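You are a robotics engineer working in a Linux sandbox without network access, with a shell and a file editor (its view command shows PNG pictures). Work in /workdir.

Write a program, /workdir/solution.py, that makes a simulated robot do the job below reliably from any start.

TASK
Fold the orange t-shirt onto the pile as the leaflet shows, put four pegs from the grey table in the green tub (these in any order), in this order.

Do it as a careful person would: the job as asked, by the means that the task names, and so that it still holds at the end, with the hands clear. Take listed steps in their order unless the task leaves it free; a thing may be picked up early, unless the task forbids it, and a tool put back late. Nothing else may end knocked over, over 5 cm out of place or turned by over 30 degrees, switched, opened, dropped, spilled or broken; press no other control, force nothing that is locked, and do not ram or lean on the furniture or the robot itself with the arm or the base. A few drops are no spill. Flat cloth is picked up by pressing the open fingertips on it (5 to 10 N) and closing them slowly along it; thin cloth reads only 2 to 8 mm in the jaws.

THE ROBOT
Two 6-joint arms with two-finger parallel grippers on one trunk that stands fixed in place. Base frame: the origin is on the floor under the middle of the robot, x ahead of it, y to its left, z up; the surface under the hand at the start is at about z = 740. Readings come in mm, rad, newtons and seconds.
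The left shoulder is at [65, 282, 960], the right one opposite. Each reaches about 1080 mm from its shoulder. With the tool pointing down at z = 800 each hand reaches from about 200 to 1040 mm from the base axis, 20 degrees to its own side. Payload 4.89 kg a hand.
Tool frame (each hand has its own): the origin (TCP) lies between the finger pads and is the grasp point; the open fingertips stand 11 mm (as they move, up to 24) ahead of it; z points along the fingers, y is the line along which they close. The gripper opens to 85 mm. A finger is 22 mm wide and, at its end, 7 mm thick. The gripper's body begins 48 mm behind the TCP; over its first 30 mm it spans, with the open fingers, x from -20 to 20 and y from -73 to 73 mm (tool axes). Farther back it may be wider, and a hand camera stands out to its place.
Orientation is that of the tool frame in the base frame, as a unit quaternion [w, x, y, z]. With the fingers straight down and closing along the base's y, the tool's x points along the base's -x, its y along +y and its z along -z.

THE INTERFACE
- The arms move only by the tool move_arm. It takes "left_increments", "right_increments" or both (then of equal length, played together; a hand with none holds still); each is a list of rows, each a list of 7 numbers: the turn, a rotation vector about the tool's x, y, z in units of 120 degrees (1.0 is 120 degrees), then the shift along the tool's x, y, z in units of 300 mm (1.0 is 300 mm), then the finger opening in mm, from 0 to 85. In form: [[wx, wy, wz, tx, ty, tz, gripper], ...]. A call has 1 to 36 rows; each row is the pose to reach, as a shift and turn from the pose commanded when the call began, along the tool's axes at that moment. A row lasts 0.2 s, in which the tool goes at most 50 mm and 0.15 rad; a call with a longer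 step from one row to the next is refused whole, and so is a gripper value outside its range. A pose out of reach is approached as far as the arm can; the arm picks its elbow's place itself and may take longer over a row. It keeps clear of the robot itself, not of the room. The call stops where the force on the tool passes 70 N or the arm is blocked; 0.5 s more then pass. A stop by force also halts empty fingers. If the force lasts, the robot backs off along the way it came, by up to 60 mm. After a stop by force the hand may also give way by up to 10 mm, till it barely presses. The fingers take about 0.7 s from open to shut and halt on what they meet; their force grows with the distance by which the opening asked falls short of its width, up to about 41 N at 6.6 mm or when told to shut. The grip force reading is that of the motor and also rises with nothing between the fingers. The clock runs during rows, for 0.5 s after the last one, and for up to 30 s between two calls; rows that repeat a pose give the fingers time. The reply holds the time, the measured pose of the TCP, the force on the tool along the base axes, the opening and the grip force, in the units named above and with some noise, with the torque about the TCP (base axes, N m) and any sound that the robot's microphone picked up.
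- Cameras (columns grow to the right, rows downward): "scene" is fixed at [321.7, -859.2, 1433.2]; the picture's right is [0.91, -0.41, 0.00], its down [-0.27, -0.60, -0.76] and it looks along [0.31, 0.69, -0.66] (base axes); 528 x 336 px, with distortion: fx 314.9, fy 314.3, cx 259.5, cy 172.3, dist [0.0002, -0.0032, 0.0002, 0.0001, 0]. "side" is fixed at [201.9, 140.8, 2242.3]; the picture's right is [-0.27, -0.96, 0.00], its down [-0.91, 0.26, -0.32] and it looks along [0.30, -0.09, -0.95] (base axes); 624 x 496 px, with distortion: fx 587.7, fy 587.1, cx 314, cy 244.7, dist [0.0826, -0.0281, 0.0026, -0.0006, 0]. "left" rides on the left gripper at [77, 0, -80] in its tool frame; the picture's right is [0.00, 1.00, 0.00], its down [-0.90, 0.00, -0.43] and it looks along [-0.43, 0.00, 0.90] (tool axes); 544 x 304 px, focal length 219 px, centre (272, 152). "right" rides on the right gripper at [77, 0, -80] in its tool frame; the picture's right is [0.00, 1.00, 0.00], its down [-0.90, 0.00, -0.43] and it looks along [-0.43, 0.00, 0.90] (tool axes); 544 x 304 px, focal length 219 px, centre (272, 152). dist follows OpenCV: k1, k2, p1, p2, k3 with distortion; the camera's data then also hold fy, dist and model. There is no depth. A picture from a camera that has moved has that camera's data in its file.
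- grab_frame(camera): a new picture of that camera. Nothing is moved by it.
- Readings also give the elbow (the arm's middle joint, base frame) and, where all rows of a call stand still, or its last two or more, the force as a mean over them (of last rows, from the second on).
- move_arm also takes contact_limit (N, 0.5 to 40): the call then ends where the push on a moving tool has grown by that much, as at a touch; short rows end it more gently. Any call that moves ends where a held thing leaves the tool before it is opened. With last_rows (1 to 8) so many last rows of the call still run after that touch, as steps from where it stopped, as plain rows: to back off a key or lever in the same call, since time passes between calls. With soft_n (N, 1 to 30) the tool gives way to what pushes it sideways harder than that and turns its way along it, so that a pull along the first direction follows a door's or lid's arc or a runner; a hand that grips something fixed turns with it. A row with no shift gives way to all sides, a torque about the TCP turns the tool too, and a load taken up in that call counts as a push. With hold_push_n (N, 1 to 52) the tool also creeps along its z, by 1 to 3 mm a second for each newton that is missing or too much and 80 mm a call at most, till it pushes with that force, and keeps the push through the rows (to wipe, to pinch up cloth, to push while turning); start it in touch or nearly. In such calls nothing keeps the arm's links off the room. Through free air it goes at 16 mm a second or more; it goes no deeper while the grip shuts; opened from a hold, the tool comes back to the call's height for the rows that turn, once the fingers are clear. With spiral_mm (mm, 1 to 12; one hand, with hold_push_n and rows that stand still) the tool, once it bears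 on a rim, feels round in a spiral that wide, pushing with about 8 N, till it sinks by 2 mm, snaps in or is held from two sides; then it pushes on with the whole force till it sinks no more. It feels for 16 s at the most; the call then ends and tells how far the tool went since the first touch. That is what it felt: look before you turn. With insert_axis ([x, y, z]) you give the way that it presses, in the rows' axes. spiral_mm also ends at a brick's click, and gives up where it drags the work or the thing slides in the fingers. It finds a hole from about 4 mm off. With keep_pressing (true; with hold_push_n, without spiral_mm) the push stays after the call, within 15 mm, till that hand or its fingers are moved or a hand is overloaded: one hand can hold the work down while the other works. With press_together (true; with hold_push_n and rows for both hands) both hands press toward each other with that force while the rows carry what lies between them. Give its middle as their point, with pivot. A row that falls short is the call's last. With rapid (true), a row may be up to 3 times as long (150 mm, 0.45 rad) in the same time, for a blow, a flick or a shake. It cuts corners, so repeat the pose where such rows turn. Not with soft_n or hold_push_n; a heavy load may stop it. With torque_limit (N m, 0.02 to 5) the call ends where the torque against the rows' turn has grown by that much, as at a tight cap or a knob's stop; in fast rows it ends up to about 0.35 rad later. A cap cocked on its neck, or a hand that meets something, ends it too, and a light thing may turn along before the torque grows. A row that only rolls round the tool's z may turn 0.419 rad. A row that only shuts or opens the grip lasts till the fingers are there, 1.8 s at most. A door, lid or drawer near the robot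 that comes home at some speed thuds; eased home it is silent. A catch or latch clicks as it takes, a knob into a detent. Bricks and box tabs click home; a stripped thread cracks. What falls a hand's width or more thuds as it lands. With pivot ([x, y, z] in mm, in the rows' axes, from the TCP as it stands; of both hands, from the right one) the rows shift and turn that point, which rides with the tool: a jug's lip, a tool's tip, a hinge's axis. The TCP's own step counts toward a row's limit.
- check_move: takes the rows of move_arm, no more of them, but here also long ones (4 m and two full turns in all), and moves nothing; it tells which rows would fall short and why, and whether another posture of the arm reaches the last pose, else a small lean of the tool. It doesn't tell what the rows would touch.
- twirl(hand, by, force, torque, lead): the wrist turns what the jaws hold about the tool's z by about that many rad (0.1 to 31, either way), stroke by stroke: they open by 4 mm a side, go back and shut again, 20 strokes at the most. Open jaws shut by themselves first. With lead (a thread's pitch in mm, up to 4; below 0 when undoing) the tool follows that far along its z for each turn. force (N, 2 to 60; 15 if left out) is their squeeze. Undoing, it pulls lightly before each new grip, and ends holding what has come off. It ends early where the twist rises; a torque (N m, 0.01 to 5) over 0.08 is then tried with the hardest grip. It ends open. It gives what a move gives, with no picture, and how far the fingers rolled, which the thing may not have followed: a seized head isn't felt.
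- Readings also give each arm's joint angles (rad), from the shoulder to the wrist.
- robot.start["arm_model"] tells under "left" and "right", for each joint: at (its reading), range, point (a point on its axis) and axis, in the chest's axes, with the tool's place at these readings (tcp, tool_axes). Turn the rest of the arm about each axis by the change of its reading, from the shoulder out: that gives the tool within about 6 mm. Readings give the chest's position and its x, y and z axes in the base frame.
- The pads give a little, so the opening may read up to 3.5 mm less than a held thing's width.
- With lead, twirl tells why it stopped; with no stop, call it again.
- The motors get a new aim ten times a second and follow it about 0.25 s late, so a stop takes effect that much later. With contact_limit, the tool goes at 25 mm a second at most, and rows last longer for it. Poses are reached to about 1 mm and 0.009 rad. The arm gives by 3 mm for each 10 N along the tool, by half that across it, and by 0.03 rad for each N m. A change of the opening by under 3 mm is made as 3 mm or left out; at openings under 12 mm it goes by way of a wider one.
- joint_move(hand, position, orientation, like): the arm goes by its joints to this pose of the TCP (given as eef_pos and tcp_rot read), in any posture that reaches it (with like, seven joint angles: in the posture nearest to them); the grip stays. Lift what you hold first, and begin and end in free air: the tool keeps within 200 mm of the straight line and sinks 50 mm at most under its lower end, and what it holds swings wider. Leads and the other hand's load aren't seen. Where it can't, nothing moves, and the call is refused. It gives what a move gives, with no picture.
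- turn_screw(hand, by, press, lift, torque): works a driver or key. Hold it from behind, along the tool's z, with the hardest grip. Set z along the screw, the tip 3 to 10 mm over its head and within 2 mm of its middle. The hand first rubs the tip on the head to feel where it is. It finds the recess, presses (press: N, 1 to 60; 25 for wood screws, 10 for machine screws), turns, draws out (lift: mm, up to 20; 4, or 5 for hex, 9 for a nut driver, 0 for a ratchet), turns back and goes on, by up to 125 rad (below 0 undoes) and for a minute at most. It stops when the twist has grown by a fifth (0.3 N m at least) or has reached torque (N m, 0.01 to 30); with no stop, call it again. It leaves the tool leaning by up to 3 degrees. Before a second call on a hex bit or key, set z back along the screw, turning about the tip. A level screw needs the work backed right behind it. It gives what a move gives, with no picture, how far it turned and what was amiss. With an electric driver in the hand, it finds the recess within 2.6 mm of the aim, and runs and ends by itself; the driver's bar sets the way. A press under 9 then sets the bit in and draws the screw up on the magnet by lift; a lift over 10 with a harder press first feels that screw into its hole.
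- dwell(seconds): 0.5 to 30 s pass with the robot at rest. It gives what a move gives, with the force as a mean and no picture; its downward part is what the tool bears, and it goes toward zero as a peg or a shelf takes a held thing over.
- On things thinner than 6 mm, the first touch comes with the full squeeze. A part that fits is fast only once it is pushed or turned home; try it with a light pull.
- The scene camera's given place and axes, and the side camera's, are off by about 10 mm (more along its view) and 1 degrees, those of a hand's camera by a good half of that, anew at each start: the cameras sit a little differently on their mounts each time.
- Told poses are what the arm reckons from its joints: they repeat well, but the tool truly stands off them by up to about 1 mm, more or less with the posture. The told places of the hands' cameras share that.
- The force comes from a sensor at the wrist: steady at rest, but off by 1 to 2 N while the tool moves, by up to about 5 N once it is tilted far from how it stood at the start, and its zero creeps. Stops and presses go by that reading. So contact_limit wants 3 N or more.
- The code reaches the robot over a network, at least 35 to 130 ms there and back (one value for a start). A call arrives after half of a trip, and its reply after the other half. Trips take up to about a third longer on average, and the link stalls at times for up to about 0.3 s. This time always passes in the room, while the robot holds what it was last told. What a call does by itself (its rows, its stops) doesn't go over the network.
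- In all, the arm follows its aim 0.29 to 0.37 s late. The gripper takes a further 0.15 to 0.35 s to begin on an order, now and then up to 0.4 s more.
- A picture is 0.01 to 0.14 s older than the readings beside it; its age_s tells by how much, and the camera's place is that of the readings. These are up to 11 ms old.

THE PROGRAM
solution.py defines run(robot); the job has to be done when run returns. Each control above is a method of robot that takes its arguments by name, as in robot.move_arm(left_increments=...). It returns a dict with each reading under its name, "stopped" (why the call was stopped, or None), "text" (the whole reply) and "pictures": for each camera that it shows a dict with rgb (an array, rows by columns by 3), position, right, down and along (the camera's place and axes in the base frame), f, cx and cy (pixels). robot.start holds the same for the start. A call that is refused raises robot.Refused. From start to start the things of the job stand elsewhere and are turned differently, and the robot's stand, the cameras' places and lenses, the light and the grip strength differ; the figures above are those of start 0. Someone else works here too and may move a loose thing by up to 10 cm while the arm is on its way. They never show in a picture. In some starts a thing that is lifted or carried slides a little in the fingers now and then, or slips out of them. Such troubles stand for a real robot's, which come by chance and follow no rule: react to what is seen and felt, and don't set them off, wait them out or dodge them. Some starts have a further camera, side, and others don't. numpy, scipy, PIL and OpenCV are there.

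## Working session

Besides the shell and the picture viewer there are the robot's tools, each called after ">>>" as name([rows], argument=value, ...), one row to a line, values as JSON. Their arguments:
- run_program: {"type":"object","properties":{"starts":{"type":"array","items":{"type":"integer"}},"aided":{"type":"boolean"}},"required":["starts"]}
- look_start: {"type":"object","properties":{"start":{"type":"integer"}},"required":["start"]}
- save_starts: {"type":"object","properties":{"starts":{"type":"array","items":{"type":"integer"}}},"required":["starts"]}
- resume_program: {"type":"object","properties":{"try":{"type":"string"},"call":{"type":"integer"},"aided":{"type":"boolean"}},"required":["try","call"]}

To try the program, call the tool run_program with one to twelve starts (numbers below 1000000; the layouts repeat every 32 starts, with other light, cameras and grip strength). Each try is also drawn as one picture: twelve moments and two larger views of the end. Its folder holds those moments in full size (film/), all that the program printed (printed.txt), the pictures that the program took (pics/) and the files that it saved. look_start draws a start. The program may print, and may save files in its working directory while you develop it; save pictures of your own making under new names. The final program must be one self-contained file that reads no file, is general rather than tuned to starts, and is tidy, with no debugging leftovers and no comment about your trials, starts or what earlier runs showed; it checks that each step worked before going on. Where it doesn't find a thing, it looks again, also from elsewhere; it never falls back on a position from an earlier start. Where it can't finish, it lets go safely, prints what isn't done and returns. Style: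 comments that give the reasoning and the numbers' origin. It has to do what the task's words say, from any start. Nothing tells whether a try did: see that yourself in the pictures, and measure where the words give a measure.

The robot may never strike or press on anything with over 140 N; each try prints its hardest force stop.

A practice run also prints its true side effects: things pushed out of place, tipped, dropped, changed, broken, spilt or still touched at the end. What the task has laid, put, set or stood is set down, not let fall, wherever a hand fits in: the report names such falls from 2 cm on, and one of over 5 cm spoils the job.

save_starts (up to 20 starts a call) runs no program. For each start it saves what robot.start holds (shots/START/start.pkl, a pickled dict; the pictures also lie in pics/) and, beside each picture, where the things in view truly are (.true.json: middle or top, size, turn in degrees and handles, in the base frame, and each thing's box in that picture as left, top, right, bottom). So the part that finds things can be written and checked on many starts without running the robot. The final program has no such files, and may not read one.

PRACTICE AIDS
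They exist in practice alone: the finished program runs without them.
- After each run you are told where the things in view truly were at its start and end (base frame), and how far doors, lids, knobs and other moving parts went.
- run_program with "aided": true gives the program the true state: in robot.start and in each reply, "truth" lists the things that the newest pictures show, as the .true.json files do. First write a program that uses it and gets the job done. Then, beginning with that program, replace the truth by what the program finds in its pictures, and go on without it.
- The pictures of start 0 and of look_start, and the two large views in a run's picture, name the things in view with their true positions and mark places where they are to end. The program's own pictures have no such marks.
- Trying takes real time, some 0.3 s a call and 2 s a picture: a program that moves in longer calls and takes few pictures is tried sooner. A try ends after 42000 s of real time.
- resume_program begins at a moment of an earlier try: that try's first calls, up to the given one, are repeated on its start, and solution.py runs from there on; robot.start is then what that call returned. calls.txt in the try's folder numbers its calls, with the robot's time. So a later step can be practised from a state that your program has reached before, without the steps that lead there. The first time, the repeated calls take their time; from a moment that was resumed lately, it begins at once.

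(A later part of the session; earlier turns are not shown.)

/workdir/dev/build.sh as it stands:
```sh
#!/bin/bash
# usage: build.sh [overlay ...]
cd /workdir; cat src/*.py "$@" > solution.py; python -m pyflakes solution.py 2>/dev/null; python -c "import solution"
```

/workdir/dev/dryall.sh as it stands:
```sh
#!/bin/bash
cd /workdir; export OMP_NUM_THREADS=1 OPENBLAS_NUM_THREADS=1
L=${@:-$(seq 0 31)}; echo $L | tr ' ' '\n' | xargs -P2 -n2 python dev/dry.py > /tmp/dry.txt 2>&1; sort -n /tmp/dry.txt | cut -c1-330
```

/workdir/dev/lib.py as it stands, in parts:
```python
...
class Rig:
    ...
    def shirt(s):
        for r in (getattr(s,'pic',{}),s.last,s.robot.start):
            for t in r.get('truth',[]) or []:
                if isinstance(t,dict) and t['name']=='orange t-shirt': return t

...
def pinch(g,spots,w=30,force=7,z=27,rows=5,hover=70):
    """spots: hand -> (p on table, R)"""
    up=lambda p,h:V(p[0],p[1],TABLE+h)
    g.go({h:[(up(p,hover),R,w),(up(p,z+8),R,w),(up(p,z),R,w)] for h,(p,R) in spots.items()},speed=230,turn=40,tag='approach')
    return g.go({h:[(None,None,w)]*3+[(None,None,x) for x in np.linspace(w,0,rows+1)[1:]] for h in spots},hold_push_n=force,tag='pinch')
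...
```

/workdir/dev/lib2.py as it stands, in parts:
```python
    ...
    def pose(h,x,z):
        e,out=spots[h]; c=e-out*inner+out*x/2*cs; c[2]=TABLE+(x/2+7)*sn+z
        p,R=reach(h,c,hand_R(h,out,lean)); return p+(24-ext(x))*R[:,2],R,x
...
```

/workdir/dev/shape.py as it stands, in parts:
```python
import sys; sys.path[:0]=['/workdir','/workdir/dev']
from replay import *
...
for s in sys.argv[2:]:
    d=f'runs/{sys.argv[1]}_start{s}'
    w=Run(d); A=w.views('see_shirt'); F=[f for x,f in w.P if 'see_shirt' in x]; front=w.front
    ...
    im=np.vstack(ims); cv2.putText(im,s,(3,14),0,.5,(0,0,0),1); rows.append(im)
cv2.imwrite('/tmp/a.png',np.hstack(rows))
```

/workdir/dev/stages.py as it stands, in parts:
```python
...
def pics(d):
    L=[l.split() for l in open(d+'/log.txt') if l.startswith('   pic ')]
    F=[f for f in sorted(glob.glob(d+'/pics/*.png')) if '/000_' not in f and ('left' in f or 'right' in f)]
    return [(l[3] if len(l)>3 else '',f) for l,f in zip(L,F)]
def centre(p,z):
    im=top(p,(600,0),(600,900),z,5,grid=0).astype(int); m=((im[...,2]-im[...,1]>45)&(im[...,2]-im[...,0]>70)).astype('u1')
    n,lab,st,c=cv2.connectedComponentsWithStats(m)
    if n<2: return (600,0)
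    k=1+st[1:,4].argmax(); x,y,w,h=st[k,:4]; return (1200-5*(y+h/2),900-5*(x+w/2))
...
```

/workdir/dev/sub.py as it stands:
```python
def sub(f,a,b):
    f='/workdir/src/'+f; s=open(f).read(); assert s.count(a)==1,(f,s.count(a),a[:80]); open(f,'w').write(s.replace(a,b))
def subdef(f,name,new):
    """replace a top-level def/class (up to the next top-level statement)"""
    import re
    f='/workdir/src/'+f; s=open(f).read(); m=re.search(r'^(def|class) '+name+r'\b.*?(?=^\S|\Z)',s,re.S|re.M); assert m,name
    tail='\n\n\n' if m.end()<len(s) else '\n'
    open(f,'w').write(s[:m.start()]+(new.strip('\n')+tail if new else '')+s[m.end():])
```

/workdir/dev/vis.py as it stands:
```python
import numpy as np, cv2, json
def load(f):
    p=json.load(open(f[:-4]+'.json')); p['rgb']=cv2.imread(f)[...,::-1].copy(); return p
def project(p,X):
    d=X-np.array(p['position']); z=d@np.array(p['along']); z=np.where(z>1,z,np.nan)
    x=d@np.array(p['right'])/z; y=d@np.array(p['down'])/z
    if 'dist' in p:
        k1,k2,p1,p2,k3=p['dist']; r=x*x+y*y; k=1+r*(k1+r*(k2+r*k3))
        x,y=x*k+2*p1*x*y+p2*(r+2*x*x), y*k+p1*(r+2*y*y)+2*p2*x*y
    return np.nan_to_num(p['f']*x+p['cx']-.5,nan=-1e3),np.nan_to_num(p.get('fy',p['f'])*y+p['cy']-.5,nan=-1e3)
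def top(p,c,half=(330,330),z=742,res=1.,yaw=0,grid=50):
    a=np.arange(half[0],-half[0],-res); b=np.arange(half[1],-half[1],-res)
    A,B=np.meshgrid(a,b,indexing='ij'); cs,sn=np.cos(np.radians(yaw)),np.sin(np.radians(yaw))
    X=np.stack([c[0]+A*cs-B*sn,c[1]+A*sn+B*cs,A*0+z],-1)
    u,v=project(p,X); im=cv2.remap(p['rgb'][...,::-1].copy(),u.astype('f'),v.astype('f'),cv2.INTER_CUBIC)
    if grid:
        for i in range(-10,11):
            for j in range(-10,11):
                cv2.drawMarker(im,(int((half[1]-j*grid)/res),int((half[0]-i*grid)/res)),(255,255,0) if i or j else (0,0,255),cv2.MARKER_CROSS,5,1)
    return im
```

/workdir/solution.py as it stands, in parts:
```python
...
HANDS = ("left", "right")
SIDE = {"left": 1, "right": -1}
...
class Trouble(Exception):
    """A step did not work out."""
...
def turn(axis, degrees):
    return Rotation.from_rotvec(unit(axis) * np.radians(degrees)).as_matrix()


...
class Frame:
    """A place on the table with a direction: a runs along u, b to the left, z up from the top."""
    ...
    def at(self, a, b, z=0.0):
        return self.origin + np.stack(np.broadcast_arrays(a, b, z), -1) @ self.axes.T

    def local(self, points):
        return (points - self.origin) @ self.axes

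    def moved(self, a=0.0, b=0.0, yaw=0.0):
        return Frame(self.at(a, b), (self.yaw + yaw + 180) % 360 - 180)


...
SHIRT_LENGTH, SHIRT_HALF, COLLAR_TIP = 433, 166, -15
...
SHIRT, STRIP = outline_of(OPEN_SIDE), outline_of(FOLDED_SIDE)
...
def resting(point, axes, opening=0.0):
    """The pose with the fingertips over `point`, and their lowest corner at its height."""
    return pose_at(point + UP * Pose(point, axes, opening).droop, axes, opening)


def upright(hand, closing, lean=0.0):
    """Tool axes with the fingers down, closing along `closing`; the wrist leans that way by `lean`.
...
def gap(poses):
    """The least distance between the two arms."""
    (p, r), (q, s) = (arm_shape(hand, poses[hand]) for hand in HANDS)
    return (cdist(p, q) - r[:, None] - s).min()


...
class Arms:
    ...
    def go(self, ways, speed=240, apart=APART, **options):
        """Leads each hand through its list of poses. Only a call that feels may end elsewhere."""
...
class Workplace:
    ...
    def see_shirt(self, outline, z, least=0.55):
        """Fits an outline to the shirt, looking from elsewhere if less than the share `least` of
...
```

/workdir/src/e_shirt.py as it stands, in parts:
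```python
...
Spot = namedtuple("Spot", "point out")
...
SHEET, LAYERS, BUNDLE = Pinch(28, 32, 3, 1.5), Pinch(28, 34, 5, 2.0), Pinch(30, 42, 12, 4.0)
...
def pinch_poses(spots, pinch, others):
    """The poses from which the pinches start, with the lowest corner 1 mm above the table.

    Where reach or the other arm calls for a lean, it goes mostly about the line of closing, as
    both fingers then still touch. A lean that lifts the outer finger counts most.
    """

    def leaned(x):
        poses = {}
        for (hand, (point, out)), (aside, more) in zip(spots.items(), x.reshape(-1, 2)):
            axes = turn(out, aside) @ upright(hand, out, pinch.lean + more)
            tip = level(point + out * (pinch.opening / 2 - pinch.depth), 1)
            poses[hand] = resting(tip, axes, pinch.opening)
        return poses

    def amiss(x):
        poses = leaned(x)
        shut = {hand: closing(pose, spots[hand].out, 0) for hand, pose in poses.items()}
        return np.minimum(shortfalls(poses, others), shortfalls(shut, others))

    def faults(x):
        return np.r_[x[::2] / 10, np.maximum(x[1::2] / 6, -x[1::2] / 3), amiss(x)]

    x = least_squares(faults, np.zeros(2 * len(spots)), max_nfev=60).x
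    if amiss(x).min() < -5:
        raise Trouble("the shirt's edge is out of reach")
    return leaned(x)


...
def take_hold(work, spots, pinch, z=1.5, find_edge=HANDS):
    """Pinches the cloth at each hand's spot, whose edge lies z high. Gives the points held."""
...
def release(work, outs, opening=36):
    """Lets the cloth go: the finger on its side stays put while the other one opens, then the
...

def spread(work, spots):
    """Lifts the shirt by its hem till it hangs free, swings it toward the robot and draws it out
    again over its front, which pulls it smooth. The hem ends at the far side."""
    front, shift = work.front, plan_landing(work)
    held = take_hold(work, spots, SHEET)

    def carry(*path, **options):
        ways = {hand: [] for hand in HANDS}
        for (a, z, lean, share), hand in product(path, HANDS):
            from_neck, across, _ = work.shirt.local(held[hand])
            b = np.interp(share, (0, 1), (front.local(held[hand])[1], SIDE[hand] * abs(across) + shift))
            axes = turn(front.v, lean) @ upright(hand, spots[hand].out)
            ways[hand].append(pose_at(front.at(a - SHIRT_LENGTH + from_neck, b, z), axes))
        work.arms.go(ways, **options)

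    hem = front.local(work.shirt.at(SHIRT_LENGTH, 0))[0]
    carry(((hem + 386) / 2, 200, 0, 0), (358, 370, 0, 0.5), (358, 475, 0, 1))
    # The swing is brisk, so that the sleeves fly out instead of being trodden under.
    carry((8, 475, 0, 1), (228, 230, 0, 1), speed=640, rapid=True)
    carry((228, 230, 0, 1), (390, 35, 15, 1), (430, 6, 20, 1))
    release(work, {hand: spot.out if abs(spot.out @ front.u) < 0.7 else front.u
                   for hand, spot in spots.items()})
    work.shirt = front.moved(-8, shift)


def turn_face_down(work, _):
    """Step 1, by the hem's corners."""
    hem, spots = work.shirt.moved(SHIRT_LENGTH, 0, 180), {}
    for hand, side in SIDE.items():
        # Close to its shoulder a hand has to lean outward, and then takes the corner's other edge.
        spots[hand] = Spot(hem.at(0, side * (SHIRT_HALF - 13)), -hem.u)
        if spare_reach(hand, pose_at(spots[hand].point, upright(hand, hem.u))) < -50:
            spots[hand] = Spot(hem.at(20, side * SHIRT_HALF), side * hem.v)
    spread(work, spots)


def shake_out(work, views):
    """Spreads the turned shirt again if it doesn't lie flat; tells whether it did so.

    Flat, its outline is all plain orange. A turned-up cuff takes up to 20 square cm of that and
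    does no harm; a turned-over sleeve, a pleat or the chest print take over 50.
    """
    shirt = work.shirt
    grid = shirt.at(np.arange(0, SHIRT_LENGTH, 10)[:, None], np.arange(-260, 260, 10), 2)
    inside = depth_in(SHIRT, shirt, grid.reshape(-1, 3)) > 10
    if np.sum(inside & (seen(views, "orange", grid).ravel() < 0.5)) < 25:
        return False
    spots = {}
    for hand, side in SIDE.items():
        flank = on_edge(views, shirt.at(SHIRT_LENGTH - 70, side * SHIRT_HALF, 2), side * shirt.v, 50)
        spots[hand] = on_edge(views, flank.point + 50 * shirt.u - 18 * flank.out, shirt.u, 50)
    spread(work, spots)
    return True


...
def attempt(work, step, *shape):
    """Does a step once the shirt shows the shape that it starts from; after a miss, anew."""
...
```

>>> run_program(starts=[11,43,3,5], aided=true)

```text
start 11: the program ran to its end; ended at 56 s after 42 calls; force stops 0; side effects: none; picture: runs/027_start11/film.png
truly, at the start (base frame, mm): orange t-shirt middle [471.0, -229.0, 742.0], its own corners (two of the hem, then the upper outer ends) [[231.0, -75.0, 742.0], [249.0, -408.0, 742.0], [600.0, -474.0, 743.0], [571.0, 30.0, 743.0]], the middle of its top edge [674.0, -217.0, 742.0], 100% lying open; peg middle [885.0, 85.0, 748.0], turned -156.0 degrees; green tub top [447.0, 183.0, 743.0], turned 159.0 degrees; peg middle [314.0, 230.0, 748.0], turned 101.0 degrees; peg middle [761.0, -797.0, 748.0], turned -109.0 degrees; peg middle [642.0, -804.0, 748.0], turned 70.0 degrees; folded t-shirt middle [376.0, -688.0, 771.0], turned -102.0 degrees; green tub middle [447.0, 183.0, 767.0], turned 159.0 degrees; leaflet middle [831.0, -287.0, 873.0], turned -81.0 degrees; folded t-shirt middle [372.0, -700.0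, 750.0], turned -104.0 degrees
truly, at the end (base frame, mm): orange t-shirt middle [437.0, -233.0, 744.0], its own corners (two of the hem, then the upper outer ends) [[650.0, -70.0, 756.0], [655.0, -360.0, 756.0], [305.0, -398.0, 751.0], [311.0, 2.0, 743.0]], the middle of its top edge [236.0, -252.0, 742.0], 97% lying open; peg middle [885.0, 85.0, 748.0], turned -156.0 degrees; green tub top [447.0, 183.0, 743.0], turned 159.0 degrees; peg middle [314.0, 230.0, 748.0], turned 101.0 degrees; peg middle [761.0, -797.0, 748.0], turned -109.0 degrees; peg middle [642.0, -804.0, 748.0], turned 70.0 degrees; green tub middle [447.0, 183.0, 767.0], turned 159.0 degrees
hem
pinch [ 2.  0. 45. -6.] [ 0. -0. -0.]
pinch [ 2.  0. 45. -6.] [ 0. -0. -0.]
The shirt is not on the pile and the pegs are not in the tub: flip only.

start 43: the program ran to its end; ended at 58 s after 42 calls; force stops 0; side effects: none; picture: runs/027_start43/film.png
truly, at the start (base frame, mm): orange t-shirt middle [471.0, -229.0, 742.0], its own corners (two of the hem, then the upper outer ends) [[231.0, -75.0, 742.0], [249.0, -408.0, 742.0], [600.0, -474.0, 743.0], [571.0, 30.0, 743.0]], the middle of its top edge [674.0, -217.0, 742.0], 100% lying open; peg middle [885.0, 86.0, 748.0], turned -156.0 degrees; green tub top [447.0, 184.0, 743.0], turned 159.0 degrees; peg middle [314.0, 230.0, 748.0], turned 101.0 degrees; peg middle [761.0, -797.0, 748.0], turned -109.0 degrees; peg middle [642.0, -804.0, 748.0], turned 70.0 degrees; folded t-shirt middle [376.0, -688.0, 771.0], turned -102.0 degrees; folded t-shirt middle [373.0, -700.0, 750.0], turned -104.0 degrees; green tub middle [447.0, 184.0, 767.0], turned 159.0 degrees; leaflet middle [831.0, -286.0, 873.0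], turned -81.0 degrees
truly, at the end (base frame, mm): orange t-shirt middle [461.0, -260.0, 743.0], its own corners (two of the hem, then the upper outer ends) [[643.0, -62.0, 758.0], [658.0, -351.0, 762.0], [385.0, -491.0, 758.0], [297.0, -42.0, 744.0]], the middle of its top edge [267.0, -307.0, 742.0], 98% lying open; peg middle [885.0, 86.0, 748.0], turned -156.0 degrees; green tub top [447.0, 184.0, 743.0], turned 159.0 degrees; peg middle [314.0, 230.0, 748.0], turned 101.0 degrees; peg middle [761.0, -797.0, 748.0], turned -109.0 degrees; peg middle [642.0, -804.0, 748.0], turned 70.0 degrees; green tub middle [447.0, 184.0, 767.0], turned 159.0 degrees
turn
pinch [  0.   0. -17.   1.] [ 0. -0.  0.]
pinch [  0.   0. -17.   1.] [ 0. -0.  0.]
The shirt is not on the pile and the pegs are not in the tub: flip only.

start 3: the program ran to its end; ended at 57 s after 42 calls; force stops 0; side effects: none; picture: runs/027_start3/film.png
truly, at the start (base frame, mm): orange t-shirt middle [644.0, 5.0, 742.0], its own corners (two of the hem, then the upper outer ends) [[404.0, 159.0, 742.0], [422.0, -173.0, 742.0], [772.0, -241.0, 743.0], [745.0, 263.0, 743.0]], the middle of its top edge [847.0, 16.0, 742.0], 100% lying open; peg middle [852.0, -422.0, 748.0], turned -173.0 degrees; green tub top [529.0, 382.0, 743.0], turned -109.0 degrees; peg middle [719.0, 437.0, 748.0], turned -140.0 degrees; peg middle [856.0, -342.0, 748.0], turned 127.0 degrees; peg middle [954.0, 420.0, 748.0], turned 95.0 degrees; green tub middle [529.0, 382.0, 767.0], turned -109.0 degrees; folded t-shirt middle [578.0, -411.0, 771.0], turned -92.0 degrees; folded t-shirt middle [576.0, -422.0, 750.0], turned -95.0 degrees
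truly, at the end (base frame, mm): orange t-shirt middle [631.0, -19.0, 743.0], its own corners (two of the hem, then the upper outer ends) [[820.0, 180.0, 755.0], [830.0, -110.0, 758.0], [576.0, -284.0, 744.0], [470.0, 202.0, 743.0]], the middle of its top edge [435.0, -59.0, 742.0], 100% lying open; peg middle [852.0, -422.0, 748.0], turned -173.0 degrees; green tub top [529.0, 382.0, 743.0], turned -109.0 degrees; peg middle [719.0, 437.0, 748.0], turned -140.0 degrees; peg middle [856.0, -342.0, 748.0], turned 127.0 degrees; peg middle [954.0, 420.0, 748.0], turned 95.0 degrees; green tub middle [529.0, 382.0, 767.0], turned -109.0 degrees; folded t-shirt middle [578.0, -411.0, 771.0], turned -92.0 degrees
flank
pinch [0. 0. 0. 0.] [0. 0. 0.]
pinch [0. 0. 0. 0.] [0. 0. 0.]
The shirt is not on the pile and the pegs are not in the tub: flip only.

start 5: the program ran to its end; ended at 56 s after 42 calls; force stops 0; side effects: none; picture: runs/027_start5/film.png
truly, at the start (base frame, mm): orange t-shirt middle [689.0, -31.0, 742.0], its own corners (two of the hem, then the upper outer ends) [[450.0, 124.0, 742.0], [466.0, -208.0, 742.0], [816.0, -277.0, 743.0], [791.0, 227.0, 743.0]], the middle of its top edge [892.0, -21.0, 742.0], 100% lying open; peg middle [888.0, -570.0, 748.0], turned -164.0 degrees; green tub top [635.0, 358.0, 743.0], turned -13.0 degrees; peg middle [905.0, 282.0, 748.0], turned 152.0 degrees; peg middle [867.0, 429.0, 748.0], turned 173.0 degrees; peg middle [951.0, -442.0, 748.0], turned -117.0 degrees; green tub middle [635.0, 358.0, 767.0], turned -13.0 degrees; folded t-shirt middle [613.0, -444.0, 771.0], turned -65.0 degrees; folded t-shirt middle [615.0, -454.0, 750.0], turned -68.0 degrees
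truly, at the end (base frame, mm): orange t-shirt middle [684.0, -69.0, 743.0], its own corners (two of the hem, then the upper outer ends) [[871.0, 120.0, 758.0], [862.0, -183.0, 767.0], [615.0, -330.0, 742.0], [542.0, 162.0, 741.0]], the middle of its top edge [486.0, -98.0, 742.0], 96% lying open; peg middle [888.0, -570.0, 748.0], turned -164.0 degrees; green tub top [635.0, 358.0, 743.0], turned -13.0 degrees; peg middle [905.0, 282.0, 748.0], turned 152.0 degrees; peg middle [867.0, 429.0, 748.0], turned 173.0 degrees; peg middle [951.0, -442.0, 748.0], turned -117.0 degrees; green tub middle [635.0, 358.0, 767.0], turned -13.0 degrees; folded t-shirt middle [613.0, -444.0, 771.0], turned -65.0 degrees
turn
pinch [0. 0. 0. 0.] [0. 0. 0.]
pinch [0. 0. 0. 0.] [0. 0. 0.]
The shirt is not on the pile and the pegs are not in the tub: flip only.
```

```bash
cd /workdir; grep -h "take_hold \|carry" runs/027_start11/log.txt | cut -c1-230; python - <<'E'
import sys; sys.path[:0]=['/workdir','/workdir/dev']
from stages import *
ims=[]
for s in ('11','43','3','5'):
    P=pics(f'runs/027_start{s}'); f=P[-1][1]; p=load(f); im=top(p,centre(p,742),(300,330),742,1.5,0,grid=0); cv2.putText(im,s,(3,14),0,.5,(0,255,255),1); ims.append(im)
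cv2.imwrite('/tmp/a.png',np.hstack(ims))
E
```

```text
33.3 105s attempt.turn_face_down.spread.take_hold l tip[245 -86   3] err[ 0.3 -0.5  0.4] w32.5 f[ 0 -1  1] r tip[ 259 -392   10] err[0.1 0.3 0.6] w32.5 f[0 3 3]  
36.5 188s attempt.turn_face_down.spread.take_hold l tip[261 -86   2] err[ 0.5 -0.7  0.1] w2.9 f[-1  0  9] r tip[ 275 -393    9] err[-0.1 -1.5  0.3] w2.1 f[-3  2  9]  
40.0 270s attempt.turn_face_down.spread.carry l tip[561 -70 475] err[ 1.6 -0.  -3.9] w2.3 f[ 0 -1  0] r tip[ 579 -376  475] err[ 0.3 -0.2 -2.8] w2.1 f[ 0  0 -1]  
42.9 337s attempt.turn_face_down.spread.carry l tip[432 -77 230] err[ 0.4  0.4 -2.9] w2.3 f[ 0 -1  0] r tip[ 449 -382  230] err[-0.2  0.1 -2.1] w2.1 f[ 0  0 -1]  
45.4 392s attempt.turn_face_down.spread.carry l tip[633 -67   6] err[-0.9  0.1 -2.2] w2.3 f[-2  0  2] r tip[ 650 -372    6] err[ 0.3  0.  -1.7] w2.3 f[0 0 3]  
```

View /tmp/a.png

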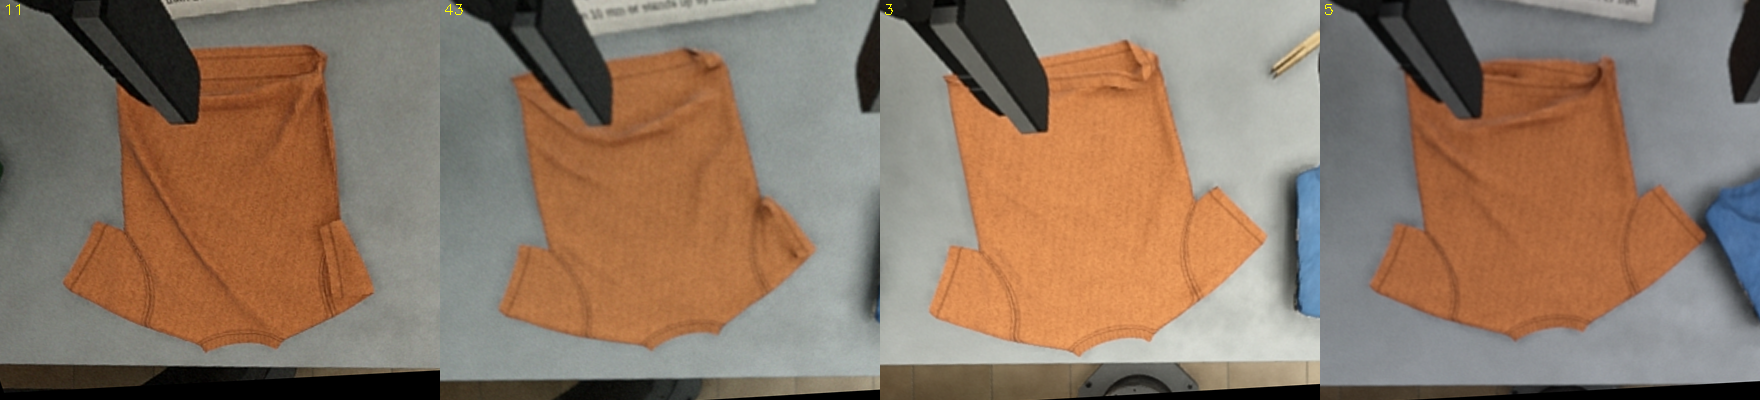

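```bash
cd /workdir; python - <<'E'
import sys; sys.path.insert(0,'dev')
from sub import *
sub('e_shirt.py','''            axes = turn(out, aside) @ upright(hand, out, pinch.lean + more)
''','''            axes = turn(upright(hand, out)[:, 1], aside) @ upright(hand, out, pinch.lean + more)
''')
sub('e_shirt.py','''    x = least_squares(faults, np.zeros(2 * len(spots)), max_nfev=60).x
''','''    # Close to its shoulder a hand could lean either way; it starts on the way that lifts its camera.
    x = least_squares(faults, np.tile([15.0, 0], len(spots)), max_nfev=60).x
''')
subdef('e_shirt.py','spread','''def spread(work, spots):
    """Lifts the shirt by its hem till it hangs free, swings it toward the robot and draws it out
    again over its front, which pulls it smooth. The hem ends at the far side."""
    front, shift = work.front, plan_landing(work)
    held = take_hold(work, spots, SHEET)
    # The hands keep the turn that they pinched with, as a twisted corner lays the shirt askew.
    axes = {hand: turn(front.v, 3) @ work.arms.pose[hand].axes for hand in HANDS}

    def carry(*path, **options):
        """Each point: the hem's a and z, the hands' lean, and the share of the way across."""
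        ways = {hand: [] for hand in HANDS}
        for (a, z, lean, share), hand in product(path, HANDS):
            from_neck, across, _ = work.shirt.local(held[hand])
            ends = front.local(held[hand])[1], SIDE[hand] * abs(across) + shift
            tip = front.at(a - SHIRT_LENGTH + from_neck, np.interp(share, (0, 1), ends), z)
            ways[hand].append(resting(tip, turn(front.v, lean) @ axes[hand]))
        work.arms.go(ways, **options)

    hem = front.local(work.shirt.at(SHIRT_LENGTH, 0))[0]
    carry(((hem + 386) / 2, 200, 0, 0), (358, 370, 0, 0.5), (358, 475, 0, 1))
    # The swing is brisk, so that the sleeves fly out instead of being trodden under.
    carry((8, 475, 0, 1), (228, 230, 0, 1), speed=640, rapid=True)
    carry((228, 230, 0, 1), (390, 33, 15, 1), (430, 4, 20, 1))
    release(work, {hand: front.u for hand in HANDS})
    work.shirt = front.moved(-8, shift)
''')
subdef('e_shirt.py','turn_face_down','''def turn_face_down(work, _):
    """Step 1, by the hem's corners."""
    hem = work.shirt.moved(SHIRT_LENGTH, 0, 180)
    spread(work, {hand: Spot(hem.at(0, side * (SHIRT_HALF - 13)), -hem.u)
                  for hand, side in SIDE.items()})
''')
E
cat > dev/o_flip2.py <<'E'


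_pl = plan_landing
def plan_landing(work):
    f = round(work.robot.start["pictures"]["scene"]["f"], 1)
    s = {267.8: 0, 275.8: 80}.get(f, 40 if work.front.origin[1] < -200 else _pl(work)); print("shift", s, _pl(work)); return s

def fold_shirt(work):
    attempt(work, turn_face_down, SHIRT, 1.5)
    work.see_shirt(SHIRT, 1.5, 0.3)
    raise Trouble("flip only")
E
dev/build.sh dev/o_log.py dev/o_flip2.py; python - <<'E'
import sys; sys.path[:0]=['/workdir']
from solution import *
hem=Frame((240,-241.5),3.1)
P=pinch_poses({h:Spot(hem.at(0,153*s),-hem.u) for h,s in SIDE.items()},SHEET,{}); print({h:p.axes[:,2].round(2) for h,p in P.items()},gap(P))
print((turn(hem.v,3)@P['left'].axes)[:,2].round(3))
E
```

```text
{'left': array([ 0.06, -0.03, -1.  ]), 'right': array([-0.01, -0.72, -0.7 ])} 21.96148347168679
[ 0.005 -0.036 -0.999]
```

>>> run_program(starts=[11,43,75,6,1], aided=true)

```text
start 11: the program ran to its end; ended at 55 s after 41 calls; force stops 0; side effects: none; picture: runs/028_start11/film.png
truly, at the start (base frame, mm): orange t-shirt middle [471.0, -229.0, 742.0], its own corners (two of the hem, then the upper outer ends) [[231.0, -75.0, 742.0], [249.0, -408.0, 742.0], [600.0, -474.0, 743.0], [571.0, 30.0, 743.0]], the middle of its top edge [674.0, -217.0, 742.0], 100% lying open; peg middle [885.0, 85.0, 748.0], turned -156.0 degrees; green tub top [447.0, 183.0, 743.0], turned 159.0 degrees; peg middle [314.0, 230.0, 748.0], turned 101.0 degrees; peg middle [761.0, -797.0, 748.0], turned -109.0 degrees; peg middle [642.0, -804.0, 748.0], turned 70.0 degrees; folded t-shirt middle [376.0, -688.0, 771.0], turned -102.0 degrees; green tub middle [447.0, 183.0, 767.0], turned 159.0 degrees; leaflet middle [831.0, -287.0, 873.0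], turned -81.0 degrees; folded t-shirt middle [372.0, -700.0, 750.0], turned -104.0 degrees
truly, at the end (base frame, mm): orange t-shirt middle [431.0, -225.0, 744.0], its own corners (two of the hem, then the upper outer ends) [[643.0, -59.0, 755.0], [661.0, -368.0, 756.0], [293.0, -382.0, 753.0], [294.0, -26.0, 753.0]], the middle of its top edge [229.0, -231.0, 742.0], 94% lying open; peg middle [885.0, 85.0, 748.0], turned -156.0 degrees; green tub top [447.0, 183.0, 743.0], turned 159.0 degrees; peg middle [314.0, 230.0, 748.0], turned 101.0 degrees; peg middle [761.0, -797.0, 748.0], turned -109.0 degrees; peg middle [642.0, -804.0, 748.0], turned 70.0 degrees; green tub middle [447.0, 183.0, 767.0], turned 159.0 degrees
shift 0 0
The shirt is not on the pile and the pegs are not in the tub: flip only.

start 43: the program ran to its end; ended at 59 s after 41 calls; force stops 0; side effects: none; picture: runs/028_start43/film.png
truly, at the start (base frame, mm): orange t-shirt middle [471.0, -229.0, 742.0], its own corners (two of the hem, then the upper outer ends) [[231.0, -75.0, 742.0], [249.0, -408.0, 742.0], [600.0, -474.0, 743.0], [571.0, 30.0, 743.0]], the middle of its top edge [674.0, -217.0, 742.0], 100% lying open; peg middle [885.0, 86.0, 748.0], turned -156.0 degrees; green tub top [447.0, 184.0, 743.0], turned 159.0 degrees; peg middle [314.0, 230.0, 748.0], turned 101.0 degrees; peg middle [761.0, -797.0, 748.0], turned -109.0 degrees; peg middle [642.0, -804.0, 748.0], turned 70.0 degrees; folded t-shirt middle [376.0, -688.0, 771.0], turned -102.0 degrees; folded t-shirt middle [373.0, -700.0, 750.0], turned -104.0 degrees; green tub middle [447.0, 184.0, 767.0], turned 159.0 degrees; leaflet middle [831.0, -286.0, 873.0], turned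 -81.0 degrees
truly, at the end (base frame, mm): orange t-shirt middle [427.0, -148.0, 743.0], its own corners (two of the hem, then the upper outer ends) [[650.0, 24.0, 754.0], [650.0, -284.0, 755.0], [321.0, -398.0, 743.0], [281.0, 24.0, 752.0]], the middle of its top edge [225.0, -152.0, 742.0], 100% lying open; peg middle [885.0, 86.0, 748.0], turned -156.0 degrees; green tub top [447.0, 184.0, 743.0], turned 159.0 degrees; peg middle [314.0, 230.0, 748.0], turned 101.0 degrees; peg middle [761.0, -797.0, 748.0], turned -109.0 degrees; peg middle [642.0, -804.0, 748.0], turned 70.0 degrees; green tub middle [447.0, 184.0, 767.0], turned 159.0 degrees
shift 80 0
The shirt is not on the pile and the pegs are not in the tub: flip only.

start 75: the program ran to its end; ended at 57 s after 41 calls; force stops 0; side effects: none; picture: runs/028_start75/film.png
truly, at the start (base frame, mm): orange t-shirt middle [471.0, -229.0, 742.0], its own corners (two of the hem, then the upper outer ends) [[231.0, -75.0, 742.0], [249.0, -408.0, 742.0], [600.0, -474.0, 743.0], [571.0, 30.0, 743.0]], the middle of its top edge [674.0, -217.0, 742.0], 100% lying open; peg middle [885.0, 85.0, 748.0], turned -156.0 degrees; green tub top [447.0, 183.0, 743.0], turned 159.0 degrees; peg middle [314.0, 230.0, 748.0], turned 101.0 degrees; peg middle [761.0, -797.0, 748.0], turned -109.0 degrees; peg middle [642.0, -804.0, 748.0], turned 70.0 degrees; green tub middle [447.0, 183.0, 767.0], turned 159.0 degrees; folded t-shirt middle [376.0, -688.0, 771.0], turned -102.0 degrees; folded t-shirt middle [372.0, -700.0, 750.0], turned -104.0 degrees; leaflet middle [831.0, -287.0, 873.0], turned -81.0 degrees
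truly, at the end (base frame, mm): orange t-shirt middle [431.0, -196.0, 743.0], its own corners (two of the hem, then the upper outer ends) [[641.0, -21.0, 750.0], [669.0, -338.0, 755.0], [333.0, -450.0, 742.0], [301.0, 45.0, 744.0]], the middle of its top edge [228.0, -210.0, 742.0], 100% lying open; peg middle [885.0, 85.0, 748.0], turned -156.0 degrees; green tub top [447.0, 183.0, 743.0], turned 159.0 degrees; peg middle [314.0, 230.0, 748.0], turned 101.0 degrees; peg middle [761.0, -797.0, 748.0], turned -109.0 degrees; peg middle [642.0, -804.0, 748.0], turned 70.0 degrees; green tub middle [447.0, 183.0, 767.0], turned 159.0 degrees
shift 40 0
The shirt is not on the pile and the pegs are not in the tub: flip only.

start 6: the program ran to its end; ended at 56 s after 41 calls; force stops 0; side effects: none; picture: runs/028_start6/film.png
truly, at the start (base frame, mm): orange t-shirt middle [464.0, -46.0, 742.0], its own corners (two of the hem, then the upper outer ends) [[225.0, 110.0, 742.0], [240.0, -223.0, 742.0], [590.0, -293.0, 743.0], [567.0, 211.0, 743.0]], the middle of its top edge [667.0, -37.0, 742.0], 100% lying open; peg middle [654.0, 418.0, 748.0], turned 80.0 degrees; green tub top [398.0, 266.0, 743.0], turned -28.0 degrees; peg middle [937.0, -401.0, 748.0], turned -169.0 degrees; peg middle [938.0, 291.0, 748.0], turned -10.0 degrees; peg middle [795.0, -419.0, 748.0], turned -122.0 degrees; folded t-shirt middle [418.0, -466.0, 771.0], turned -82.0 degrees; folded t-shirt middle [420.0, -469.0, 750.0], turned -84.0 degrees; green tub middle [398.0, 266.0, 767.0], turned -28.0 degrees; leaflet middle [809.0, -69.0, 873.0], turned -89.0 degrees
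truly, at the end (base frame, mm): orange t-shirt middle [428.0, -62.0, 743.0], its own corners (two of the hem, then the upper outer ends) [[638.0, 103.0, 759.0], [660.0, -209.0, 756.0], [306.0, -277.0, 754.0], [303.0, 180.0, 743.0]], the middle of its top edge [226.0, -74.0, 742.0], 100% lying open; peg middle [654.0, 418.0, 748.0], turned 80.0 degrees; green tub top [398.0, 266.0, 743.0], turned -28.0 degrees; peg middle [937.0, -401.0, 748.0], turned -169.0 degrees; peg middle [938.0, 291.0, 748.0], turned -10.0 degrees; peg middle [795.0, -419.0, 748.0], turned -122.0 degrees; green tub middle [398.0, 266.0, 767.0], turned -28.0 degrees; folded t-shirt middle [418.0, -466.0, 771.0], turned -82.0 degrees; folded t-shirt middle [420.0, -469.0, 750.0], turned -84.0 degrees
shift -15 -15
The shirt is not on the pile and the pegs are not in the tub: flip only.

start 1: the program ran to its end; ended at 53 s after 41 calls; force stops 0; side effects: none; picture: runs/028_start1/film.png
truly, at the start (base frame, mm): orange t-shirt middle [521.0, -130.0, 742.0], its own corners (two of the hem, then the upper outer ends) [[281.0, 24.0, 742.0], [299.0, -308.0, 742.0], [649.0, -376.0, 743.0], [623.0, 128.0, 743.0]], the middle of its top edge [724.0, -119.0, 742.0], 100% lying open; peg middle [504.0, 470.0, 748.0], turned -23.0 degrees; green tub top [462.0, 285.0, 743.0], turned 52.0 degrees; peg middle [759.0, 192.0, 748.0], turned 170.0 degrees; peg middle [945.0, -542.0, 748.0], turned -14.0 degrees; peg middle [706.0, -484.0, 748.0], turned -162.0 degrees; green tub middle [462.0, 285.0, 767.0], turned 52.0 degrees; folded t-shirt middle [422.0, -546.0, 771.0], turned -81.0 degrees; folded t-shirt middle [424.0, -549.0, 750.0], turned -84.0 degrees
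truly, at the end (base frame, mm): orange t-shirt middle [484.0, -138.0, 743.0], its own corners (two of the hem, then the upper outer ends) [[693.0, 37.0, 754.0], [716.0, -278.0, 755.0], [386.0, -392.0, 741.0], [353.0, 102.0, 744.0]], the middle of its top edge [281.0, -152.0, 742.0], 100% lying open; peg middle [504.0, 470.0, 748.0], turned -23.0 degrees; green tub top [462.0, 285.0, 743.0], turned 52.0 degrees; peg middle [759.0, 192.0, 748.0], turned 170.0 degrees; peg middle [945.0, -542.0, 748.0], turned -14.0 degrees; peg middle [706.0, -484.0, 748.0], turned -162.0 degrees; folded t-shirt middle [422.0, -546.0, 771.0], turned -81.0 degrees; green tub middle [462.0, 285.0, 767.0], turned 52.0 degrees
shift 0 0
The shirt is not on the pile and the pegs are not in the tub: flip only.
```

```bash
cd /workdir; cat > dev/flips.py <<'E'
import sys; sys.path[:0]=['/workdir','/workdir/dev']
from stages import *
ims=[]
for s in sys.argv[2:]:
    P=pics(f'runs/{sys.argv[1]}_start{s}'); k=[i for i,(w,f) in enumerate(P) if 'see_shirt' in w][3]; p=load(P[k][1]); im=top(p,centre(p,742),(280,320),742,1.8,0,grid=0); cv2.putText(im,s,(3,14),0,.5,(0,255,255),1); ims.append(im)
k=min(5,len(ims)) if len(ims)<=10 else 6
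while len(ims)%k: ims.append(ims[0]*0)
cv2.imwrite('/tmp/a.png',np.vstack([np.hstack(ims[i:i+k]) for i in range(0,len(ims),k)]))
E
python dev/flips.py 028 11 43 75 6 1; grep -h "carry" runs/028_start{11,43}/log.txt | cut -c1-230
```

```text
40.2 220s attempt.turn_face_down.spread.carry l tip[562 -70 475] err[ 2.  -1.6 -4.2] w3.1 f[ 1 -1 -1] r tip[ 579 -376  483] err[ 0.8 -2.8 -3.2] w2.3 f[0 2 0]  
42.3 276s attempt.turn_face_down.spread.carry l tip[432 -77 230] err[ 1.2 -1.  -3.6] w3.1 f[ 0 -1  0] r tip[ 449 -382  238] err[ 0.7 -1.6 -2.8] w2.3 f[1 2 0]  
44.9 342s attempt.turn_face_down.spread.carry l tip[634 -67   7] err[-0.1 -0.6 -3.4] w3.6 f[-4  0  7] r tip[ 651 -372   14] err[ 0.7 -1.6 -2.9] w2.3 f[1 2 1]  
42.3 258s attempt.turn_face_down.spread.carry l tip[557   9 475] err[ 2.2 -0.7 -3.1] w3.5 f[ 0 -1 -1] r tip[ 574 -297  483] err[ 0.6 -2.5 -3.1] w1.9 f[ 0  1 -4]  
45.2 339s attempt.turn_face_down.spread.carry l tip[428   2 230] err[ 1.9  0.2 -3.1] w3.5 f[ 0  0 -1] r tip[ 444 -304  238] err[ 0.9 -0.8 -1.9] w1.9 f[ 0  2 -4]  
48.8 411s attempt.turn_face_down.spread.carry l tip[629  13   7] err[ 0.1  0.2 -3.4] w3.5 f[0 0 0] r tip[ 645 -293   14] err[ 0.3 -0.  -2.2] w1.9 f[ 0  0 -3]  
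```

View /tmp/a.png

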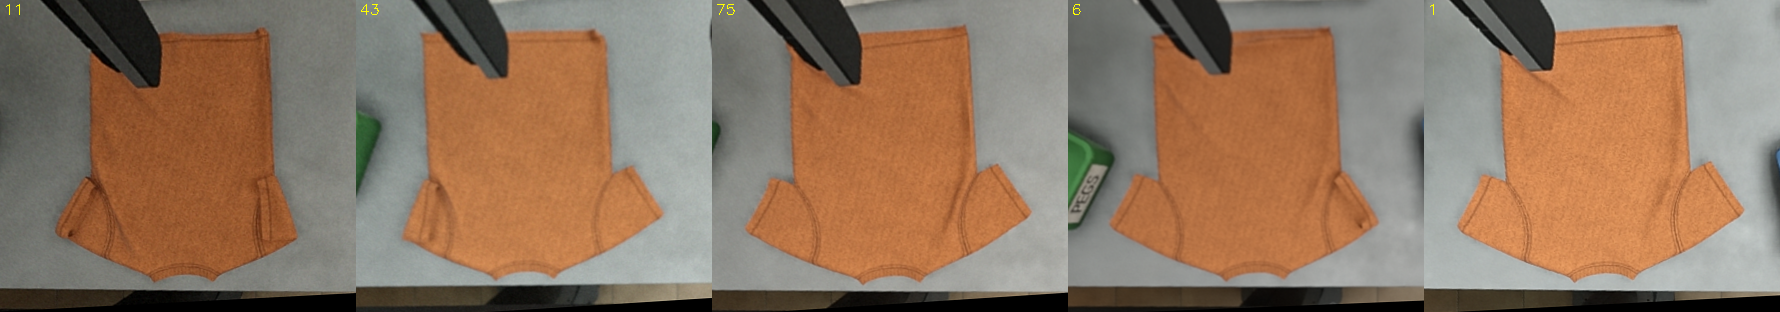

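```bash
cd /workdir; python - <<'E'
import sys; sys.path.insert(0,'dev')
from sub import *
sub('e_shirt.py','''    Flat, its outline is all plain orange. A turned-up cuff takes up to 20 square cm of that and
    does no harm; a turned-over sleeve, a pleat or the chest print take over 50.
''','''    Flat, its body is all plain orange; a pleat or the chest print take over 50 square cm of that.
    A turned-back sleeve does no harm, as it ends up inside.
''')
sub('e_shirt.py','np.arange(-260, 260, 10), 2)','np.arange(-160, 161, 10), 2)')
E
dev/build.sh; sed -n 1,200p dev/dry.py | head -120; timeout 500 dev/dryall.sh 11 6 1 2 25 31
```

```text
"""fake robot: kinematics, flat rendering and a state machine for the cloth"""
import sys,pickle,io,contextlib,os,traceback; sys.path[:0]=['/workdir','/workdir/dev']
import numpy as np, cv2
from scipy.spatial.transform import Rotation as Rot
import solution as S, lib
from solution import Frame, vec, TABLE
from truth import truth
LEAF=pickle.load(open('/workdir/dev/leaf.pkl','rb')) if os.path.exists('/workdir/dev/leaf.pkl') else {}
def world(i):
    T=truth(i); F=lib.true_frame(T); front=Frame(F.o,F.yaw)
    p=sorted(lib.truth_of(T,'folded t-shirt'),key=lambda t:-t['centre'][2])
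    pile=Frame(p[0]['centre'],p[0]['yaw']+90) if p else front.moved(170,-385,-5)
    t=lib.truth_of(T,'green tub')[0]
    leaf=Frame(LEAF[i][:2],LEAF[i][2]) if i in LEAF else front.moved(490,0 if i not in (8,12,27) else -60)
    return front,pile,Frame(t['centre'],t['yaw']),leaf,[Frame(p['centre'],p['yaw']) for p in lib.truth_of(T,'peg')]
LAST={}; _pp=S.pinch_poses
def pp(spots,*a): LAST.update(spots); return _pp(spots,*a)
S.pinch_poses=pp
class Fake:
    class Refused(Exception): pass
    def __init__(s,i):
        s.start=pickle.load(open(f'/workdir/shots/{i}/start.pkl','rb')); s.r=dict(s.start); s.r['stopped']=None; s.r['text']=''
        s.front,s.pile,s.tub,s.leaf,s.pegs=world(i); s.shirt=s.front.moved(433,0,180); s.stage=0; s.shape=S.SHIRT; s.z=1.5
        s.n=0; s.rows=0; s.pics=0; s.log={}; s.hold={h:None for h in S.HANDS}; s.pose={h:S.Pose(vec(*s.r[h+'_eef_pos']),lib.qmat(s.r[h+'_tcp_rot']),85.) for h in S.HANDS}
        s.notes=[]; s.mkroom()
    def mkroom(s):
        w=S.Workplace.__new__(S.Workplace); w.pegs=[]; w.farthest=0; w.pile,w.tub,w.leaflet,w.pile_top=s.pile,s.tub,s.leaf,42
        d=w.room().data; d=d[(S.depth_in(S.TUB,s.tub,d)<5)]; s.room=S.cKDTree(d[d[:,0]<d[:,0].max()-.1])
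    def where(s):
        n=[f.name for f in traceback.extract_stack() if f.filename.endswith('solution.py')]
        return '.'.join(x[:9] for x in n if x not in('run','go','fold_shirt','clear_pegs','move_peg'))
    def note(s,k,v): s.log[k]=min(s.log.get(k,(999,'')),(round(v),s.where()))
    def move_arm(s,left_increments=None,right_increments=None,**kw):
        s.n+=1; rows={h:r for h,r in (('left',left_increments),('right',right_increments)) if r}; p0=dict(s.pose); k=3 if kw.get('rapid') else 1
        n=len(next(iter(rows.values()))); assert n<=36 and all(len(r)==n for r in rows.values()); s.rows+=n+3
        for j in range(n):
            for h in rows:
                r=rows[h][j]; a=p0[h]; q=S.Pose(a.place+a.axes@np.array(r[3:6])*300,a.axes@Rot.from_rotvec(np.array(r[:3])*np.radians(120)).as_matrix(),r[6]); o=s.pose[h]
                assert np.linalg.norm(q.place-o.place)<=50*k and Rot.from_matrix(q.axes.T@o.axes).magnitude()<=.15*k,(s.n,h,'step')
                s.pose[h]=q; s.note('reach',S.spare_reach(h,q))
                if 'slide_pil' in s.where() and 'travel' not in s.where() and q.tip[2]<TABLE+20:
                    ab=s.pile.local(q.tip)[:2]; pen=vec(124.5,104.5)-abs(ab); k_=np.argmin(pen)
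                    if pen.min()>0:
                        d=np.eye(2)[k_]*-np.sign(ab)*pen; s.pile=s.pile.moved(*d); s.slid=getattr(s,'slid',0)+d; s.most=max(getattr(s,'most',d),s.slid,key=np.linalg.norm); s.mkroom(); s.note('pushtilt',-S.tilt(q))
                        if s.stage==5: s.shirt=s.pile.moved(99.5,0,180)
                else: s.note('room',S.clearance(s.room,h,q if isinstance(s.hold[h],tuple) else q._replace(opening=max(q.opening,.1))))
                _,_,ahead,left=S.arm_plane(h,q); e=np.cross(q.axes[:,2],left); roll=np.degrees(np.arctan2(np.cross(-e,q.axes[:,0])@q.axes[:,2],-e@q.axes[:,0])); s.note('roll',175-abs(roll))
                if q.opening<1 and s.hold[h] is None:
                    if 'hold_push_n' in kw: s.hold[h]='cloth'; s.note('pinchlean',-S.tilt(q)); o_=LAST[h].out; yz=np.degrees(np.arcsin(S.outward(q,o_)[2])); (abs(q.axes[2,0])>.1 or yz>-1 or (s.stage in(1,2) and abs(o_@s.shirt.u)>.7)) and s.notes.append(f"{s.stage}{h[0]}{np.degrees(np.arcsin(q.axes[2,0])):.0f}/{yz:.0f}{'U' if s.stage in(1,2) and abs(o_@s.shirt.u)>.7 else ''}")
                    for p in s.pegs:
                        if np.linalg.norm(p.origin-q.tip)<25 and s.hold[h] is None and 'hold_push_n' not in kw: s.hold[h]=(p,q); S.tilt(q)>8 and s.notes.append(f"P{h[0]}{S.tilt(q):.0f}")
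                    if isinstance(s.hold[h],tuple): s.pegs.remove(s.hold[h][0])
            H=[h for h in S.HANDS if s.hold[h]=='cloth']
            if len(H)==2 or (H and s.stage==4):
                if s.stage==4:
                    s.note('laylean',-max(S.tilt(s.pose[h]) for h in H))
                    s.note('far',-s.pile.local(s.pose['right'].tip)[0]); s.aside=len(H)
                if all(s.pose[h].opening>10 for h in H):
                    s.hold={h:None for h in S.HANDS}; s.stage+=1; mid=(s.pose['left'].tip+s.pose['right'].tip)/2
                    if s.stage==1: s.shirt=s.front.moved(-8,s.front.local(mid)[1]); s.notes.append(f"shift{s.front.local(mid)[1]:.0f}")
                    if s.stage==2: s.shape=S.outline_of(S.OPEN_SIDE,S.FOLDED_SIDE); s.z=3
                    if s.stage==3: s.shape=S.STRIP
                    if s.stage==4: s.shape=S.PACKET; s.z=9
                    if s.stage==5: s.shirt=s.pile.moved(99.5,0,180); s.z=54; s.aside==1 and s.notes.append('ONE')
            for h in rows:
                if isinstance(s.hold[h],tuple) and s.pose[h].opening>20:
                    p,g=s.hold[h]; q=s.pose[h]; M=q.axes@g.axes.T; s.pegs.append(Frame(q.tip+M@(p.origin-g.tip),S.heading(M@p.u))); s.hold[h]=None
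            s.note('gap',S.gap(s.pose))
        for h in rows:
            q=s.pose[h]; x=Rot.from_matrix(q.axes).as_quat(); s.r[h+'_eef_pos']=list(q.place); s.r[h+'_tcp_rot']=[x[3],*x[:3]]
            s.r[h+'_grip_width']=q.opening if s.hold[h] is None else 6. if s.hold[h]=='cloth' else 14.
        return dict(s.r)
    def grab_frame(s,camera):
        s.pics+=1; q=s.pose[camera]; ax=q.axes@S.CAMERA_AXES; pos=q.place+q.axes@S.CAMERA; im=np.full((304*2,544*2,3),150,np.uint8)
        def poly(P,c):
            d=(P-pos)@ax
            c2=[]
            for p,n in zip(d,np.roll(d,-1,0)):
                if p[2]>20: c2.append(p)
                if (p[2]>20)!=(n[2]>20): c2.append(p+(n-p)*(20-p[2])/(n[2]-p[2]))
            if len(c2)<3: return
            d=np.array(c2)
            cv2.fillPoly(im,[np.round((d[:,:2]/d[:,2:]*438+(543.5,303.5))*8).astype(np.int32)],c,shift=3)
        O=(225,118,58)
        if s.stage<5: poly(s.shirt.at(*s.shape.T,s.z),O)
        if s.stage==0: poly(s.shirt.at(*(S.PILE*.4+(170,0)).T,2),(230,230,230))
        for z in (0,34): poly(s.pile.at(*S.PILE.T,z),(70,110,170))
        if s.stage==5: poly(s.shirt.at(*s.shape.T,s.z),O)
        for z in (0,20,40,55): poly(s.tub.at(*(S.TUB*(.86+.14*z/55)).T,z),(50,120,50))
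        for p in s.pegs: poly(p.at(*S.PEG.T,8),(190,155,105))
        face=lambda b,z:s.leaf.at(.51*np.array(z),b,z)
        poly(face([-210,210,210,-210],[0,0,265,265]),(235,235,235))
        for b,w in zip((165,82,0,-82,-165),(33,26,14,14,14)): poly(face([b-w,b+w,b+w,b-w],[145,145,185,185]),O)
        r={}; r['pictures']={camera:dict(rgb=cv2.resize(im,(544,304),interpolation=cv2.INTER_AREA),position=pos,right=ax[:,0],down=ax[:,1],along=ax[:,2],f=219,cx=272,cy=152)}
        return r
if __name__=='__main__':
    for i in map(int,sys.argv[1:]):
        f=Fake(i); out=io.StringIO()
        with contextlib.redirect_stdout(out): S.run(f)
        txt=[l for l in out.getvalue().split('\n') if l and 'are off the' not in l and 'is on the pile and the pegs' not in l and not l.startswith('#')]
        bad={k:v if k in('gap','room','reach','roll') else v[0] for k,v in f.log.items() if (k=='far' and v[0]>-150) or v[0]<dict(gap=12,room=4,reach=-4,roll=25,pinchlean=-999,laylean=-45,far=-999,pushtilt=99)[k]}
        print(i,f.n,bad,' '.join(f.notes),f'slid{f.most.round()}/{f.slid.round()}' if hasattr(f,'slid') else '',txt,flush=True)
1 32 {} 0r11/-1 shift0 2r7/-4  ["The shirt is not on the pile and the pegs are not in the tub: the shirt's edge is out of reach."]
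2 34 {} shift0  ["The shirt is not on the pile and the pegs are not in the tub: the shirt's edge is out of reach."]
6 32 {'room': (-4, 'attempt.turn_face.spread.release')} 0r6/-3 shift-20  ["The shirt is not on the pile and the pegs are not in the tub: the shirt's edge is out of reach."]
11 33 {'gap': (3, 'attempt.turn_face.spread.take_hold')} 0r46/2 shift1 2l12/2 2r6/-6  ["The shirt is not on the pile and the pegs are not in the tub: the shirt's edge is out of reach."]
25 33 {} 0l6/-2 shift0  ["The shirt is not on the pile and the pegs are not in the tub: the shirt's edge is out of reach."]
31 35 {'room': (2, 'attempt.turn_face.spread.release')} shift0 2l5/-0  ["The shirt is not on the pile and the pegs are not in the tub: the shirt's edge is out of reach."]
```

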